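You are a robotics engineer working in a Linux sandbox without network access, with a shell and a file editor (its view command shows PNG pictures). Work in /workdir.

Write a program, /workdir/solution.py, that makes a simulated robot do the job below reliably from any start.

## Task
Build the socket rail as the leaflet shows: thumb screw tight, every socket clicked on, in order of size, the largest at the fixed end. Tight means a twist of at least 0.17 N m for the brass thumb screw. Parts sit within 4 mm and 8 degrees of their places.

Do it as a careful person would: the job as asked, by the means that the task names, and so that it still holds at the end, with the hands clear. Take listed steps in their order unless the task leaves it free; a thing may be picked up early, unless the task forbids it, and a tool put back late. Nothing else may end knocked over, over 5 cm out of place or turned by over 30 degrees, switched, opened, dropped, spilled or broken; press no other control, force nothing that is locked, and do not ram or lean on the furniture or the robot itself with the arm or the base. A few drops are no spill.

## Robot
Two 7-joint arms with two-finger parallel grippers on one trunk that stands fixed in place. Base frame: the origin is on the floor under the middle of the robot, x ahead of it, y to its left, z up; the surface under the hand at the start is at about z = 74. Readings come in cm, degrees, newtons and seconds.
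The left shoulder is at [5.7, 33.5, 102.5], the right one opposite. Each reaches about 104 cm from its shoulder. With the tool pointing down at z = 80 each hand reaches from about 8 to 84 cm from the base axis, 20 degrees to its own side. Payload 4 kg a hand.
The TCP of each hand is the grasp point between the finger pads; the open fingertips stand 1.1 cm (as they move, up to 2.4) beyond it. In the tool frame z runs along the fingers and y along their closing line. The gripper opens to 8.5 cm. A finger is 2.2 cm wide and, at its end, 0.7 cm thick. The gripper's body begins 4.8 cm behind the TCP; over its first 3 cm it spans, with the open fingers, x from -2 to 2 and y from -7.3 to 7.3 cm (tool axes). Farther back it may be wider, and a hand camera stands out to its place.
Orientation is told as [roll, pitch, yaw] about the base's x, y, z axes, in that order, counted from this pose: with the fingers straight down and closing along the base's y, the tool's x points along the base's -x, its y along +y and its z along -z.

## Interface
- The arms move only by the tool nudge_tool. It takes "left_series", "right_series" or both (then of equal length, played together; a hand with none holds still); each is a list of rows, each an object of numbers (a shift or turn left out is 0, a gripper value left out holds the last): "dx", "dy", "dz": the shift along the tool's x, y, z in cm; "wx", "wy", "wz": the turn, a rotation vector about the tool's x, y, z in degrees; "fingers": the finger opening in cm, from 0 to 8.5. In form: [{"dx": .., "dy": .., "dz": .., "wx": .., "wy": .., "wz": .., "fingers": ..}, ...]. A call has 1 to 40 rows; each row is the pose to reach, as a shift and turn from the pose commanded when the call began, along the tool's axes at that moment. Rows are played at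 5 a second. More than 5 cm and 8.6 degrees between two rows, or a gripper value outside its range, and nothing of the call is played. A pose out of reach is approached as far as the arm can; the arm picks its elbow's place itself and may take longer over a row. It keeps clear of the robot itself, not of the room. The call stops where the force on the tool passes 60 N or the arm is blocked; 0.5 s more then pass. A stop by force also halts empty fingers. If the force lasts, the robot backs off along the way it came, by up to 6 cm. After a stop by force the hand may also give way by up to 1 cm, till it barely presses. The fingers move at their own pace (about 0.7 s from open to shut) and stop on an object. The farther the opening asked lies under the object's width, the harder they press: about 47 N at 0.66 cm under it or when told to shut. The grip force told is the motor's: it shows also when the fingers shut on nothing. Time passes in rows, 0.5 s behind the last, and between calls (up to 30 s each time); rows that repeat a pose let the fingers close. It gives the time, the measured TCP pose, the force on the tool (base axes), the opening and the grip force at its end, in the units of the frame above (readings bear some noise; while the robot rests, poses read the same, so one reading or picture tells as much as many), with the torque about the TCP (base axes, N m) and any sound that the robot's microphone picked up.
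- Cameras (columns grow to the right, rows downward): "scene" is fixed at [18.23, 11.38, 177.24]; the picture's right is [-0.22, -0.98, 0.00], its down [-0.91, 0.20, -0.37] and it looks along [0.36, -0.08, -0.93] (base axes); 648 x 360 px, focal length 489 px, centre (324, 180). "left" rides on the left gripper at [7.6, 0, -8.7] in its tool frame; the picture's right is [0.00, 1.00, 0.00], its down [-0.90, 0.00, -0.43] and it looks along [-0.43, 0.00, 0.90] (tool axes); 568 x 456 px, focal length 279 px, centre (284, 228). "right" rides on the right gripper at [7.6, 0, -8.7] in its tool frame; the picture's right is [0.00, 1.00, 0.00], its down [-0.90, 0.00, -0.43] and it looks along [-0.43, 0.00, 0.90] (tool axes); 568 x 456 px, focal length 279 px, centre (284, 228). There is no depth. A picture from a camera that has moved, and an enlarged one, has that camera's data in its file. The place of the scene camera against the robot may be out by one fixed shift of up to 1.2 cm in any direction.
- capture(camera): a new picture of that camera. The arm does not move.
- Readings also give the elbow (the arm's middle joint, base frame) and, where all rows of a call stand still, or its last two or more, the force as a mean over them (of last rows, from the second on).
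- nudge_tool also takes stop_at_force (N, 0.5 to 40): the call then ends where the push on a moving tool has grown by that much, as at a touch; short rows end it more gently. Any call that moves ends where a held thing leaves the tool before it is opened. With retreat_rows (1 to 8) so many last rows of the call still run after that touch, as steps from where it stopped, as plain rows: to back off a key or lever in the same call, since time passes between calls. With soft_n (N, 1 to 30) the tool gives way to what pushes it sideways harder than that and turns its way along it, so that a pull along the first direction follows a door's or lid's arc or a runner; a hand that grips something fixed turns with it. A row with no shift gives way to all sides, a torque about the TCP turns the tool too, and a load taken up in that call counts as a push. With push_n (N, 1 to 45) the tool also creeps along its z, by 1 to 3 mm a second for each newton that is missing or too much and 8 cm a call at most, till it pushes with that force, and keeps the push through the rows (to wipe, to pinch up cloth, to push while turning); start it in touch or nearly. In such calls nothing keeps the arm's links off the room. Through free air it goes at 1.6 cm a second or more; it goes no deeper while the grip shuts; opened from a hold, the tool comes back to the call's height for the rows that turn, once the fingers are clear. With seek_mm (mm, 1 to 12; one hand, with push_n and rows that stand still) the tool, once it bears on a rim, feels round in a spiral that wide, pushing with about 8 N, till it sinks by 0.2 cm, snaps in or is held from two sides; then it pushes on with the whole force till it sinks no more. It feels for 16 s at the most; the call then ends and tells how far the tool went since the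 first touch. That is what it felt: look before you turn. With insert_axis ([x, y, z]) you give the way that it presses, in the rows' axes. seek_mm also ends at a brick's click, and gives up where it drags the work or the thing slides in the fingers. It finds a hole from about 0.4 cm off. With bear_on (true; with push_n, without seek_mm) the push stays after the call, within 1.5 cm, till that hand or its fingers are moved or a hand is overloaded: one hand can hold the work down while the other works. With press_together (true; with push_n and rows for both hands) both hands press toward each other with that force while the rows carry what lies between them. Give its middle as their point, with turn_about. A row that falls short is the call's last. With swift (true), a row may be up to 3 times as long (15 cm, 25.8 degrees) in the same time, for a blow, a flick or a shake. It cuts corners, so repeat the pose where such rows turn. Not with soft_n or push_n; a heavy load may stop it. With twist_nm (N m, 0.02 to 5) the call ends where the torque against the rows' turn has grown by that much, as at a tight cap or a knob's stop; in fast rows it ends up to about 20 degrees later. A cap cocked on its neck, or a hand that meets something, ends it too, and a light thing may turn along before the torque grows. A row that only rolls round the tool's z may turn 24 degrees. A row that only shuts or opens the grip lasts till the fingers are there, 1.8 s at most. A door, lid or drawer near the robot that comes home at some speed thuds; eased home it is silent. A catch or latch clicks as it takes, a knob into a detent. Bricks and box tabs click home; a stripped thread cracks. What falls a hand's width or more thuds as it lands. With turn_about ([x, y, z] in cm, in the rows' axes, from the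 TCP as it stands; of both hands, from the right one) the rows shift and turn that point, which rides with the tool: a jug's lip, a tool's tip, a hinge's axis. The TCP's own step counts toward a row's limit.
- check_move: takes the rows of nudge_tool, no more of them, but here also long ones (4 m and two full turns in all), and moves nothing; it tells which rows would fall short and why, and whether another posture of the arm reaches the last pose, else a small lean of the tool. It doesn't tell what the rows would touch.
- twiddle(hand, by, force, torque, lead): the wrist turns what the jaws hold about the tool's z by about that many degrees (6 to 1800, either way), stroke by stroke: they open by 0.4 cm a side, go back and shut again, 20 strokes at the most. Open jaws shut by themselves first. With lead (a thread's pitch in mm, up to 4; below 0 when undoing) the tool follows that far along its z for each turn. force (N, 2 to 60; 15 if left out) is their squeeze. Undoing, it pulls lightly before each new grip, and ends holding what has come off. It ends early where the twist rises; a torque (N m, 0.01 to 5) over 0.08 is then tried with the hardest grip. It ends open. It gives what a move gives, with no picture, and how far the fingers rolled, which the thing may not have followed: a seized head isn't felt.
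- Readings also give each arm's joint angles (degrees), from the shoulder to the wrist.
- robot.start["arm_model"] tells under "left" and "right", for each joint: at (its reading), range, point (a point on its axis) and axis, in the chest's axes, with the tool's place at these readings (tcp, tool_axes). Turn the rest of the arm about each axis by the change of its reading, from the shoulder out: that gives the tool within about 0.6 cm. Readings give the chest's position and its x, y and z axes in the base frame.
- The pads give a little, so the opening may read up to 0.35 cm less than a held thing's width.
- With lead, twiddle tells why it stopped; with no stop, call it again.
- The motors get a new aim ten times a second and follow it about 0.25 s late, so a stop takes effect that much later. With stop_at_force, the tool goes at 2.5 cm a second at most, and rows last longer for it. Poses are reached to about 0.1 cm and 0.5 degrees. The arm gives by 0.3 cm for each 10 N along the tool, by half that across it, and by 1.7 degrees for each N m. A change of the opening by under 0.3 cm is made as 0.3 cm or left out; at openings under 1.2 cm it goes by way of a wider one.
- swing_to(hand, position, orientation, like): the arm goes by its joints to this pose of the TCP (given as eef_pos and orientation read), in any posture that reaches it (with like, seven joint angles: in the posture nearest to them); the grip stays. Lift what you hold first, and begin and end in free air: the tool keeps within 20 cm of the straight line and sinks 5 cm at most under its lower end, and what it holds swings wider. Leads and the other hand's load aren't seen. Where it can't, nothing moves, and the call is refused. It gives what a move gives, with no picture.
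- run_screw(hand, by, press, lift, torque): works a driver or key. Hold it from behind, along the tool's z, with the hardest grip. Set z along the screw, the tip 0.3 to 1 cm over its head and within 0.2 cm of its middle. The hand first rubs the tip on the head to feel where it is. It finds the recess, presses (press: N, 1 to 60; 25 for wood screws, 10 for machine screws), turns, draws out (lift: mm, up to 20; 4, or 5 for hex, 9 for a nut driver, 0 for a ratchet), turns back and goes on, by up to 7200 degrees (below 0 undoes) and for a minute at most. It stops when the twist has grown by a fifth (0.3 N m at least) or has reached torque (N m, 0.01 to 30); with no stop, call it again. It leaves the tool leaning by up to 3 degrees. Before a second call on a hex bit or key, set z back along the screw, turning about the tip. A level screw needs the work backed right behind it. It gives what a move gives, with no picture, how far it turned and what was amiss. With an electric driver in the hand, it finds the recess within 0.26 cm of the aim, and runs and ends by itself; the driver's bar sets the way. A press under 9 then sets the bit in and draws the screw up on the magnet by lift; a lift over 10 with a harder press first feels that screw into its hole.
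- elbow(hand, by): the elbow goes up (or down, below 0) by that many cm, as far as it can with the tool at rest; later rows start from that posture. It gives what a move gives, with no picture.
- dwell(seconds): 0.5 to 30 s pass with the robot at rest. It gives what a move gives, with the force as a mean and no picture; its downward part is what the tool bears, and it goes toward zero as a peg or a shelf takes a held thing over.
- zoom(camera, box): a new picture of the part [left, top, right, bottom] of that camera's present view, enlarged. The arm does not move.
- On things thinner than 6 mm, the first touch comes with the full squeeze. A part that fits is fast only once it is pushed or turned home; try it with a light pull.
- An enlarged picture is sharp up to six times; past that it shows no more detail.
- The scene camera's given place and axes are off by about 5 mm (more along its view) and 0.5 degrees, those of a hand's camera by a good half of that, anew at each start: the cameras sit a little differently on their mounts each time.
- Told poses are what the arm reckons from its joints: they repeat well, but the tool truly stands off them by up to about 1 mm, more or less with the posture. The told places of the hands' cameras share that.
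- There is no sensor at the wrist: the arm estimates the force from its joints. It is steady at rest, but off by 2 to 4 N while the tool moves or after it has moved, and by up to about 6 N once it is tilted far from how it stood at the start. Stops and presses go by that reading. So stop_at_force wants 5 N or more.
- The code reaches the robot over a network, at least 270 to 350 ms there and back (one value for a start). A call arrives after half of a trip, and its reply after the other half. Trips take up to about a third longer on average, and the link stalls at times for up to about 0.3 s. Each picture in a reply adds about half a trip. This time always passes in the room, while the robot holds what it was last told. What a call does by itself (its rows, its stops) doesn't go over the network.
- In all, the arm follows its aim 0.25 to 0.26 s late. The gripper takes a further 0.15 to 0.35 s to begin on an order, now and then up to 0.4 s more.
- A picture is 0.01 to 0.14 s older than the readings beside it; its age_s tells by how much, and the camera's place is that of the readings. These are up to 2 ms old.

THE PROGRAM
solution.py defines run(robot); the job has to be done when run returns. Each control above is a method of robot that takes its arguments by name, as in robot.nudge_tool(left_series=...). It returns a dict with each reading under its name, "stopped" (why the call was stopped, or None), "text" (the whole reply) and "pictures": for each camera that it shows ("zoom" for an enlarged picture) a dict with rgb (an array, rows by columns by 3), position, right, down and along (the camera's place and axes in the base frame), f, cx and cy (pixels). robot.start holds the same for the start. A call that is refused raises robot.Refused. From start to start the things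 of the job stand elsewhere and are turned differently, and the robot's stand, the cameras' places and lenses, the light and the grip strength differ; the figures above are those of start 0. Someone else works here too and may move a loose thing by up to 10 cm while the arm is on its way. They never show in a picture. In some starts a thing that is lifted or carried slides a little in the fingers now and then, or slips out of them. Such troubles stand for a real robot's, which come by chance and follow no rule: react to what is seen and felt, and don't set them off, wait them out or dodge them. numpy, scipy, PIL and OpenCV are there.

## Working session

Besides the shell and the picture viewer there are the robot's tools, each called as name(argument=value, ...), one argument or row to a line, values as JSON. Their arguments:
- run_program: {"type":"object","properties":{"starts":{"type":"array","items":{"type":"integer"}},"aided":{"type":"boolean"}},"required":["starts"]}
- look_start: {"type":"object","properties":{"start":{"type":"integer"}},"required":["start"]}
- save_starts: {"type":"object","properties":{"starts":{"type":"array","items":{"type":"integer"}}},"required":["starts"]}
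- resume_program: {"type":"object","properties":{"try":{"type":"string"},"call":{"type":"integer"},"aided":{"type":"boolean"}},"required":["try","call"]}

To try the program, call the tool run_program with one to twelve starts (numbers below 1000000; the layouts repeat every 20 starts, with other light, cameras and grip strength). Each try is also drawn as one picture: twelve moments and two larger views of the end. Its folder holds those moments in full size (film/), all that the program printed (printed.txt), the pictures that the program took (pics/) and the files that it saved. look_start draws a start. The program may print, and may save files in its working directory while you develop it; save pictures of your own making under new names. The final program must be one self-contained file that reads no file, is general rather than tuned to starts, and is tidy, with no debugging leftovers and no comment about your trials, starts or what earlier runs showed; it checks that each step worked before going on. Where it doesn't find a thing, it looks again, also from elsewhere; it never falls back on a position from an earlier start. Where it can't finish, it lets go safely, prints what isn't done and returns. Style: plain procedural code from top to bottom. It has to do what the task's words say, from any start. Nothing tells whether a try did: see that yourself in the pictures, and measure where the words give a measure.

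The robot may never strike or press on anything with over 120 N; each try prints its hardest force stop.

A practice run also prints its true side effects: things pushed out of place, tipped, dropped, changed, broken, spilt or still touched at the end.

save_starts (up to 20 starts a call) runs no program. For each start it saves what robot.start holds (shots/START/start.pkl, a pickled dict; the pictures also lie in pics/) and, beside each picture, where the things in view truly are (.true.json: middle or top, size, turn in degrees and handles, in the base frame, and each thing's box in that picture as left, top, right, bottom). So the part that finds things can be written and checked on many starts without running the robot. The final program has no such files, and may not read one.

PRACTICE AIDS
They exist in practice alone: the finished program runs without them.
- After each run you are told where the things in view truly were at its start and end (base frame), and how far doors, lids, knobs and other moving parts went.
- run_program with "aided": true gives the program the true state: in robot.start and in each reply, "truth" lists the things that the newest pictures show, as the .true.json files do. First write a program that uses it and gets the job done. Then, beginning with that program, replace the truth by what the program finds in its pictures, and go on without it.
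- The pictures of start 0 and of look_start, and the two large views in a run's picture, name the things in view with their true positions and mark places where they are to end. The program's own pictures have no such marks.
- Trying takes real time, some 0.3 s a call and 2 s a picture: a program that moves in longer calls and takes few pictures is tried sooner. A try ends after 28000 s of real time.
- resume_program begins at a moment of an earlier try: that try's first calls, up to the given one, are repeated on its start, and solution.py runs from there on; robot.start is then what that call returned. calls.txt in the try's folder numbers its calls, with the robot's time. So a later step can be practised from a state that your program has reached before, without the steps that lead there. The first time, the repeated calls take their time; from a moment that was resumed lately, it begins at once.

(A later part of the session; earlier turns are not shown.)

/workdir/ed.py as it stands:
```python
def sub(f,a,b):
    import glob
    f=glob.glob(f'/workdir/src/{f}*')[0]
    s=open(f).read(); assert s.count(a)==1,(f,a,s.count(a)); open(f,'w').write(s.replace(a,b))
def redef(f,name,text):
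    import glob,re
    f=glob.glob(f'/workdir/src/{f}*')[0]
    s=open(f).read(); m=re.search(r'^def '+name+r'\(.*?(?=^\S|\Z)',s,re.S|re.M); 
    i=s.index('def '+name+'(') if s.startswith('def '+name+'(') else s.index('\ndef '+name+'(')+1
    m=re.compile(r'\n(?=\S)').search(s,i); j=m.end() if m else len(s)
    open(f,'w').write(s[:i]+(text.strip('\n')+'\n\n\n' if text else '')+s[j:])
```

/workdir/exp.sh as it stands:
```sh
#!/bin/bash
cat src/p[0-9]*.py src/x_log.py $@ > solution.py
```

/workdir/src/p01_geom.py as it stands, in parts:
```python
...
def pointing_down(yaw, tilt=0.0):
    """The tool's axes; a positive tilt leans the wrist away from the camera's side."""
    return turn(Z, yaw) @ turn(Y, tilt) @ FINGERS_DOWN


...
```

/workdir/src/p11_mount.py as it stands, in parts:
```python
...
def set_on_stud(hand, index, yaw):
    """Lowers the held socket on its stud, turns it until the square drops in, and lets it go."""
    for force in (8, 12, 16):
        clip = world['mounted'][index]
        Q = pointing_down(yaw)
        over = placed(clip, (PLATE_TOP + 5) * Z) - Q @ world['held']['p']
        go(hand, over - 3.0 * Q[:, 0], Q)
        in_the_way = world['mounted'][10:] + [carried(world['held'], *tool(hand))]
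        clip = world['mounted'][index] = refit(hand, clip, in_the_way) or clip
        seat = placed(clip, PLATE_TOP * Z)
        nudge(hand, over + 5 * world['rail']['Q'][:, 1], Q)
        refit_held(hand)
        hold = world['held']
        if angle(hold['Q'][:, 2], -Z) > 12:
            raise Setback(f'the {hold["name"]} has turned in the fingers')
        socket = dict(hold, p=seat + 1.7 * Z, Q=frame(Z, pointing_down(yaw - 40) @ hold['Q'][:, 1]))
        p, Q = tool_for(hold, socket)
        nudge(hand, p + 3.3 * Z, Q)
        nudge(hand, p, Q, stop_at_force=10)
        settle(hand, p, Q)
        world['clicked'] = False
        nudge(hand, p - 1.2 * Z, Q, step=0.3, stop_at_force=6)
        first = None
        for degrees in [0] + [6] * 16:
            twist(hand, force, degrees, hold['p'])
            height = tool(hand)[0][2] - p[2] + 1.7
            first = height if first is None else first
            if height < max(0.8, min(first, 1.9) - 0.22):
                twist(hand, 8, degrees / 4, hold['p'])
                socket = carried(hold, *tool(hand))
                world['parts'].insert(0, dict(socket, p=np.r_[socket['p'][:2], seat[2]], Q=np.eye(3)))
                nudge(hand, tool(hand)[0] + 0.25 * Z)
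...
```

```bash
cd /workdir && grep -E "^ *#(93[3-9]|94[0-9]|950|96[0-9]|97[0-6]|103[2-9]|104[0-9]) " runs/021_start515/trace.txt | sed 's/; the commanded pose.*//; s/nudge r //; s/{.push_n.: /P/' | cut -c1-100 | awk 'NR%1==0'
```

```text
  #933 {'stop_at_force': 6} [59.28 -8.86 83.18] [  -0.2    0.4 -130. ] F [1.6 0.7 0.8] Mz 0.22 w 2.3
  #934 P8} [59.33 -8.89 83.06] [  -0.1    0.4 -130. ] F [0.2 0.5 7.7] Mz 0.24 w 2.33
  #935 P8} [59.36 -8.8  83.11] [  -0.1    0.  -124.1] F [-0.4  1.4  6.9] Mz 0.13 w 2.33
  #936 P8} [59.39 -8.71 83.12] [   0.     0.2 -117.9] F [-0.4  2.5  7.9] Mz 0.32 w 2.33
  #937 P8} [59.37 -8.72 83.14] [  -0.1    0.6 -111.9] F [1.5 2.1 7.4] Mz 0.23 w 2.33
  #938 P8} [59.38 -8.7  83.15] [  -0.2    0.4 -106.3] F [0.4 2.3 6.8] Mz 0.09 w 2.33
  #939 P8} [59.35 -8.7  83.16] [  -0.1    0.3 -100. ] F [-0.3  2.5  7.8] Mz 0.09 w 2.33
  #940 P8} [59.34 -8.66 83.16] [  0.    0.1 -93.9] F [0.1 2.7 7.7] Mz 0.24 w 2.33
  #941 P8} [59.36 -8.68 83.16] [ -0.3   0.4 -88.3] F [0.8 2.5 6.9] Mz 0.24 w 2.33
  #942 P8} [59.32 -8.66 83.19] [ -0.2   0.3 -82. ] F [-0.9  2.6  7.8] Mz -0.07 w 2.33
  #943 P8} [59.3  -8.64 83.19] [ -0.2   0.6 -76. ] F [-1.6  2.2  6.8] Mz 0.15 w 2.33
  #944 P8} [59.27 -8.58 83.17] [ -0.4   0.2 -70. ] F [-0.9  2.   7.7] Mz 0.02 w 2.33
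  #945 P8} [59.29 -8.62 83.18] [ -0.2   0.3 -64. ] F [-1.5  2.5  6.4] Mz 0.07 w 2.33
  #946 P8} [59.24 -8.6  83.18] [ -0.2   0.3 -58.1] F [-2.1  3.   6.7] Mz 0.15 w 2.33
  #947 P8} [59.35 -8.6  83.18] [ -0.3   0.4 -52. ] F [-1.3  2.   7.1] Mz 0.17 w 2.33
  #948 P8} [59.36 -8.57 83.18] [ -0.4   0.4 -45.9] F [-1.8  1.6  7.7] Mz 0.0 w 2.33
  #949 P8} [59.31 -8.52 83.2 ] [ -0.5   0.3 -40. ] F [-0.7  2.4  7.4] Mz 0.19 w 2.33
  #950 P8} [59.31 -8.56 83.21] [  0.    0.2 -34. ] F [0.1 1.9 6.8] Mz 0.24 w 2.33
  #960 P12} [59.25 -9.04 83.03] [  -0.1    3.5 -130.1] F [-2.6 -1.2 11.4] Mz 0.19 w 2.33
  #961 P12} [59.32 -8.91 83.04] [   0.1    3.9 -124.2] F [-0.7  1.3 10.3] Mz 0.11 w 2.33
  #962 P12} [59.33 -8.85 83.06] [   0.1    3.9 -118. ] F [-1.1  2.  10.4] Mz 0.05 w 2.35
  #963 P12} [59.33 -8.83 83.08] [   0.3    4.  -112.4] F [ 0.5  3.  10.8] Mz 0.07 w 2.35
  #964 P12} [59.35 -8.83 83.09] [  -0.1    4.  -106.3] F [-2.5  2.1 11.8] Mz 0.22 w 2.33
  #965 P12} [59.33 -8.83 83.09] [   0.     4.1 -100.2] F [-1.   1.8 11.4] Mz 0.14 w 2.33
  #966 P12} [59.37 -8.82 83.1 ] [  0.    4.2 -94.2] F [-1.8  3.3 11.6] Mz 0.17 w 2.33
  #967 P12} [59.39 -8.8  83.13] [ -0.2   4.1 -88.2] F [-0.6  2.5 10.3] Mz 0.09 w 2.33
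  #968 P12} [59.37 -8.75 83.13] [ -0.2   3.9 -82.2] F [-2.5  3.1 10.8] Mz 0.08 w 2.33
  #969 P12} [59.36 -8.75 83.1 ] [ -0.3   4.2 -76.1] F [-2.4  3.  11.5] Mz 0.01 w 2.33
  #970 P12} [59.34 -8.72 83.09] [ -0.4   4.  -70.3] F [-4.   4.5 11.7] Mz 0.3 w 2.33
  #971 P12} [59.38 -8.69 83.1 ] [ -0.8   4.1 -64.3] F [-5.4  3.7 11.7] Mz 0.17 w 2.33
  #972 P12} [59.42 -8.7  83.1 ] [ -0.5   4.2 -58.2] F [-5.9  2.9 12.5] Mz 0.08 w 2.33
  #973 P12} [59.37 -8.66 83.1 ] [ -0.5   4.1 -52.2] F [-4.5  2.6 11.6] Mz 0.08 w 2.33
  #974 P12} [59.43 -8.66 83.09] [ -0.6   4.1 -46.5] F [-2.8  3.1 12.1] Mz 0.14 w 2.33
  #975 P12} [59.38 -8.66 83.09] [ -0.4   4.1 -39.9] F [-2.7  1.8 10.6] Mz 0.21 w 2.33
  #976 P12} [59.46 -8.66 83.09] [ -0.4   3.7 -34.2] F [-0.8  2.1 12.2] Mz 0.16 w 2.33
  #1032 {'stop_at_force': 10} [59.39 -9.08 83.55] [  -0.4    0.1 -130. ] F [ 1.6 -0.5  0.6] Mz 0.16 
  #1033 {'stop_at_force': 6} [59.45 -9.07 83.33] [  -0.1   -0.1 -130. ] F [2.2 0.  1.4] Mz 0.16 w 2.
  #1034 P8} [59.43 -9.06 83.32] [   0.3    0.2 -130. ] F [-0.1 -1.1  7. ] Mz 0.23 w 2.33
  #1035 P8} [59.47 -9.01 83.29] [   0.4    0.3 -124.1] F [0.4 0.1 7.6] Mz 0.3 w 2.33
  #1036 P8} [59.51 -9.01 83.29] [   0.     0.4 -118. ] F [-1.9  1.2  7.5] Mz 0.34 w 2.33
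  #1037 P8} [59.52 -9.   83.29] [   0.     0.4 -112.3] F [-0.6  1.   7.6] Mz 0.16 w 2.33
  #1038 P8} [59.52 -9.   83.29] [   0.1    0.4 -106.3] F [0.4 1.6 6.8] Mz 0.26 w 2.33
  #1039 P8} [59.54 -9.02 83.28] [  0.1   0.5 -99.9] F [0.9 0.9 7.2] Mz 0.13 w 2.33
  #1040 P8} [59.53 -8.95 83.29] [  0.2   0.1 -93.9] F [0.3 1.7 7.2] Mz 0.17 w 2.33
  #1041 P8} [59.53 -8.94 83.29] [  0.4   0.2 -88.2] F [-1.2  1.4  7.2] Mz 0.34 w 2.33
  #1042 P8} [59.53 -8.94 83.29] [  0.5   0.3 -82.3] F [-0.7  2.7  7.1] Mz 0.25 w 2.33
  #1043 P8} [59.56 -8.92 83.29] [  0.4   0.5 -76.2] F [-0.1  2.   6.2] Mz 0.15 w 2.33
  #1044 P8} [59.57 -8.91 83.29] [  0.6   0.6 -70.2] F [0.1 2.2 5.8] Mz 0.4 w 2.33
  #1045 P8} [59.61 -8.85 83.29] [  0.5   0.4 -64.2] F [0.5 2.7 7.6] Mz 0.32 w 2.33
  #1046 P8} [59.5  -9.04 82.91] [  0.1   0.5 -58.1] F [-0.6  1.3  7.8] Mz 0.19 w 2.33
  #1047 P8} [59.47 -9.03 82.91] [  0.2   0.6 -56.9] F [-0.5  1.7  6.6] Mz 0.12 w 2.33
  #1048  [59.49 -9.04 82.92] [  0.1   0.7 -56.8] F [-0.8  2.6  4.2] Mz 0.13 w 2.33
  #1049  [59.49 -9.05 82.92] [  0.1   0.8 -56.9] F [1.2 1.2 1.7] Mz 0.21 w 2.92
```

```bash
cd /workdir && cat > t50.py <<'E'
import re,glob,numpy as np,collections
np.set_printoptions(precision=2,suppress=True,linewidth=170)
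EP=[]
for f in sorted(glob.glob('runs/01[67]_*/trace.txt')+glob.glob('runs/02[1-9]_*/trace.txt')):
    inside=False; cur=[]
    for l in open(f):
        if '> set_on_stud' in l: inside=True
        if '> press_rim' in l or '> make_safe' in l: inside=False
        m=re.match(r" *#(\d+) nudge (\w) \{'push_n': (\d+)\} \[([^\]]*)\] \[([^\]]*)\] F \[([^\]]*)\]",l)
        if m and inside: cur.append((m[2],int(m[3]),np.array(m[4].split(),float),np.array(m[5].split(),float),np.array(m[6].split(),float),int(m[1])))
        elif cur: EP.append((f.split('/')[1],cur)); cur=[]
print(len(EP),'episodes; lengths',sorted(collections.Counter(len(c) for _,c in EP).items()))
for h in 'lr':
    for k in (1,2,4,8,12,15):
        d=np.array([c[k][2]-c[0][2] for _,c in EP if c[0][0]==h and c[0][1]==8 and len(c)>k+2 or (c[0][0]==h and c[0][1]==8 and len(c)==17)])
        print(h,k,len(d),'mean',d.mean(0),'sd',d.std(0))
for r,c in EP:
    if len(c)==17 and c[0][2][2]-c[-1][2][2]<.2: print(r,c[0][5],c[0][0],c[0][1],c[-1][2]-c[0][2],np.array([x[2][2]-c[0][2][2] for x in c]))
E
python t50.py
```

```text
219 episodes; lengths [(2, 2), (3, 14), (4, 9), (5, 8), (6, 44), (7, 9), (8, 20), (9, 18), (10, 5), (11, 9), (12, 3), (13, 13), (14, 17), (15, 6), (16, 13), (17, 28), (18, 1)]
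l 1 150 mean [ 0.  0. -0.] sd [0.04 0.03 0.02]
l 2 143 mean [-0.01 -0.01 -0.01] sd [0.05 0.05 0.04]
l 4 105 mean [-0.01 -0.01 -0.01] sd [0.05 0.06 0.06]
l 8 65 mean [-0.01 -0.04 -0.02] sd [0.07 0.07 0.07]
l 12 32 mean [-0.04 -0.06 -0.03] sd [0.08 0.08 0.04]
l 15 20 mean [-0.01 -0.12 -0.04] sd [0.1  0.07 0.06]
r 1 37 mean [ 0.01  0.02 -0.  ] sd [0.03 0.03 0.03]
r 2 35 mean [ 0.02  0.04 -0.01] sd [0.05 0.05 0.05]
r 4 25 mean [0.03 0.07 0.01] sd [0.06 0.07 0.08]
r 8 17 mean [0.02 0.07 0.04] sd [0.09 0.09 0.08]
r 12 12 mean [0.01 0.05 0.03] sd [0.15 0.11 0.06]
r 15 6 mean [-0.1   0.1  -0.01] sd [0.2  0.16 0.08]
016_start41 532 l 8 [ 0.02 -0.1   0.  ] [ 0.    0.01  0.01  0.01  0.    0.   -0.01 -0.02 -0.02 -0.01 -0.01 -0.01  0.   -0.03 -0.07 -0.08  0.  ]
016_start41 557 l 8 [ 0.1  -0.11  0.01] [ 0.    0.    0.    0.    0.    0.   -0.01 -0.01 -0.01  0.01  0.01  0.01 -0.02 -0.02 -0.03 -0.04  0.01]
016_start41 582 l 8 [-0.02 -0.06 -0.04] [ 0.    0.    0.    0.    0.    0.    0.    0.   -0.01 -0.01 -0.01 -0.01 -0.01 -0.05 -0.05 -0.04 -0.04]
016_start41 1015 r 8 [-0.47 -0.02 -0.1 ] [ 0.    0.   -0.01 -0.08 -0.07 -0.08 -0.08 -0.09 -0.1  -0.1  -0.11 -0.09 -0.08 -0.08 -0.09 -0.1  -0.1 ]
016_start43 533 l 8 [ 0.06 -0.06 -0.04] [ 0.   -0.03 -0.05 -0.06 -0.06 -0.06 -0.07 -0.05 -0.06 -0.06 -0.09 -0.09 -0.08 -0.09 -0.08 -0.03 -0.04]
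016_start46 551 l 8 [ 0.18 -0.18  0.01] [ 0.    0.   -0.01 -0.01 -0.03 -0.03 -0.04 -0.01 -0.01 -0.02 -0.02 -0.03 -0.03 -0.07 -0.08 -0.09  0.01]
016_start46 576 l 8 [ 0.3  -0.05 -0.02] [ 0.    0.   -0.05 -0.05 -0.05 -0.06 -0.03 -0.04 -0.04 -0.04 -0.04 -0.06 -0.07 -0.07 -0.07 -0.03 -0.02]
016_start57 469 l 8 [-0.04 -0.08 -0.06] [ 0.    0.01  0.01  0.01  0.01  0.01  0.01  0.01 -0.12 -0.09 -0.08 -0.06 -0.04 -0.04 -0.06 -0.06 -0.06]
021_start427 664 l 8 [ 0.   -0.08 -0.13] [ 0.   -0.01 -0.02 -0.01 -0.01  0.01  0.01 -0.14 -0.12 -0.1  -0.09 -0.09 -0.1  -0.08 -0.1  -0.12 -0.13]
021_start448 832 r 8 [-0.11  0.12  0.  ] [0.   0.02 0.01 0.01 0.02 0.01 0.01 0.01 0.01 0.01 0.01 0.   0.   0.   0.   0.   0.  ]
021_start515 934 r 8 [-0.02  0.33  0.15] [0.   0.05 0.06 0.08 0.09 0.1  0.1  0.1  0.13 0.13 0.11 0.12 0.12 0.12 0.12 0.14 0.15]
021_start515 960 r 12 [0.21 0.38 0.06] [0.   0.01 0.03 0.05 0.06 0.06 0.07 0.1  0.1  0.07 0.06 0.07 0.07 0.07 0.06 0.06 0.06]
021_start515 987 r 16 [-0.06  0.45 -0.09] [ 0.   -0.04 -0.03 -0.05 -0.05 -0.05 -0.05 -0.06 -0.06 -0.05 -0.06 -0.06 -0.06 -0.03 -0.08 -0.09 -0.09]
021_start515 1180 r 8 [0.21 0.18 0.01] [ 0.   -0.01 -0.01 -0.01  0.    0.    0.    0.    0.    0.    0.   -0.01 -0.02 -0.02 -0.02  0.    0.01]
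021_start578 642 l 8 [ 0.21  0.03 -0.01] [ 0.    0.   -0.01 -0.08 -0.08 -0.08 -0.08 -0.08 -0.08 -0.08 -0.07 -0.06 -0.09 -0.09 -0.09 -0.01 -0.01]
021_start578 807 l 8 [-0.07 -0.26  0.  ] [ 0.    0.    0.01  0.01 -0.01 -0.01 -0.01 -0.01  0.    0.    0.    0.02  0.02  0.02  0.02  0.    0.  ]
021_start600 556 l 8 [-0.04 -0.08  0.06] [ 0.    0.01  0.01  0.    0.   -0.01 -0.01 -0.01 -0.01 -0.02 -0.02 -0.02 -0.02 -0.01 -0.01  0.05  0.06]
021_start600 635 l 8 [ 0.04 -0.06  0.04] [0.   0.   0.   0.   0.   0.01 0.   0.01 0.   0.01 0.01 0.01 0.01 0.01 0.01 0.02 0.04]
021_start600 662 l 12 [-0.05 -0.08 -0.01] [ 0.    0.    0.    0.    0.    0.01  0.    0.01  0.01  0.01  0.01  0.01  0.01 -0.01 -0.01 -0.01 -0.01]
021_start624 835 l 8 [ 0.04 -0.18 -0.11] [ 0.   -0.02 -0.01 -0.02 -0.01 -0.03 -0.02 -0.03 -0.03 -0.03 -0.01 -0.03 -0.04 -0.04 -0.04 -0.02 -0.11]
021_start624 1096 l 8 [-0.2  -0.23 -0.05] [ 0.    0.    0.02  0.02  0.01  0.01  0.    0.01  0.    0.02 -0.13 -0.1  -0.08 -0.07 -0.05 -0.05 -0.05]
021_start659 958 l 8 [ 0.1  -0.13 -0.1 ] [ 0.    0.    0.    0.   -0.01 -0.02 -0.12 -0.09 -0.07 -0.06 -0.05 -0.05 -0.05 -0.05 -0.06 -0.08 -0.1 ]
021_start663 498 l 8 [ 0.04 -0.05  0.  ] [0.   0.   0.   0.   0.   0.   0.   0.   0.01 0.02 0.02 0.01 0.01 0.   0.   0.   0.  ]
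021_start663 557 l 8 [-0.01 -0.18 -0.02] [ 0.    0.    0.03  0.02  0.01  0.    0.    0.02  0.02  0.01  0.02  0.02  0.    0.    0.    0.   -0.02]
021_start663 658 l 8 [-0.13 -0.18  0.  ] [ 0.   -0.01 -0.02 -0.02 -0.02 -0.02 -0.03 -0.03 -0.03 -0.03 -0.03 -0.03 -0.03 -0.03 -0.03  0.    0.  ]
021_start663 741 l 8 [ 0.03 -0.18 -0.04] [ 0.    0.    0.    0.    0.    0.    0.    0.01  0.01  0.01  0.    0.   -0.01 -0.02 -0.02 -0.01 -0.04]
021_start663 996 r 8 [-0.04 -0.02 -0.16] [ 0.    0.    0.01  0.    0.   -0.01 -0.01 -0.01 -0.02 -0.04 -0.04 -0.04 -0.05 -0.08 -0.11 -0.11 -0.16]
```

```bash
cd /workdir && python - <<'E'
from ed import *
sub('p11', "    for force in (8, 12, 16):\n", "    for force, sense in ((8, 1), (12, -1), (16, 1)):\n")
sub('p11', "pointing_down(yaw - 40) @", "pointing_down(yaw - 40 * sense) @")
sub('p11', "for degrees in [0] + [6] * 16:", "for degrees in [0] + [6 * sense] * 16:")
E
cat src/p[0-9]*.py > bak/final_h.py && rm -rf bak/src_h && cp -r src bak/src_h && awk 'length>120' bak/final_h.py | wc -l && ./exp.sh && python -c "import solution"
```

```text
0
```

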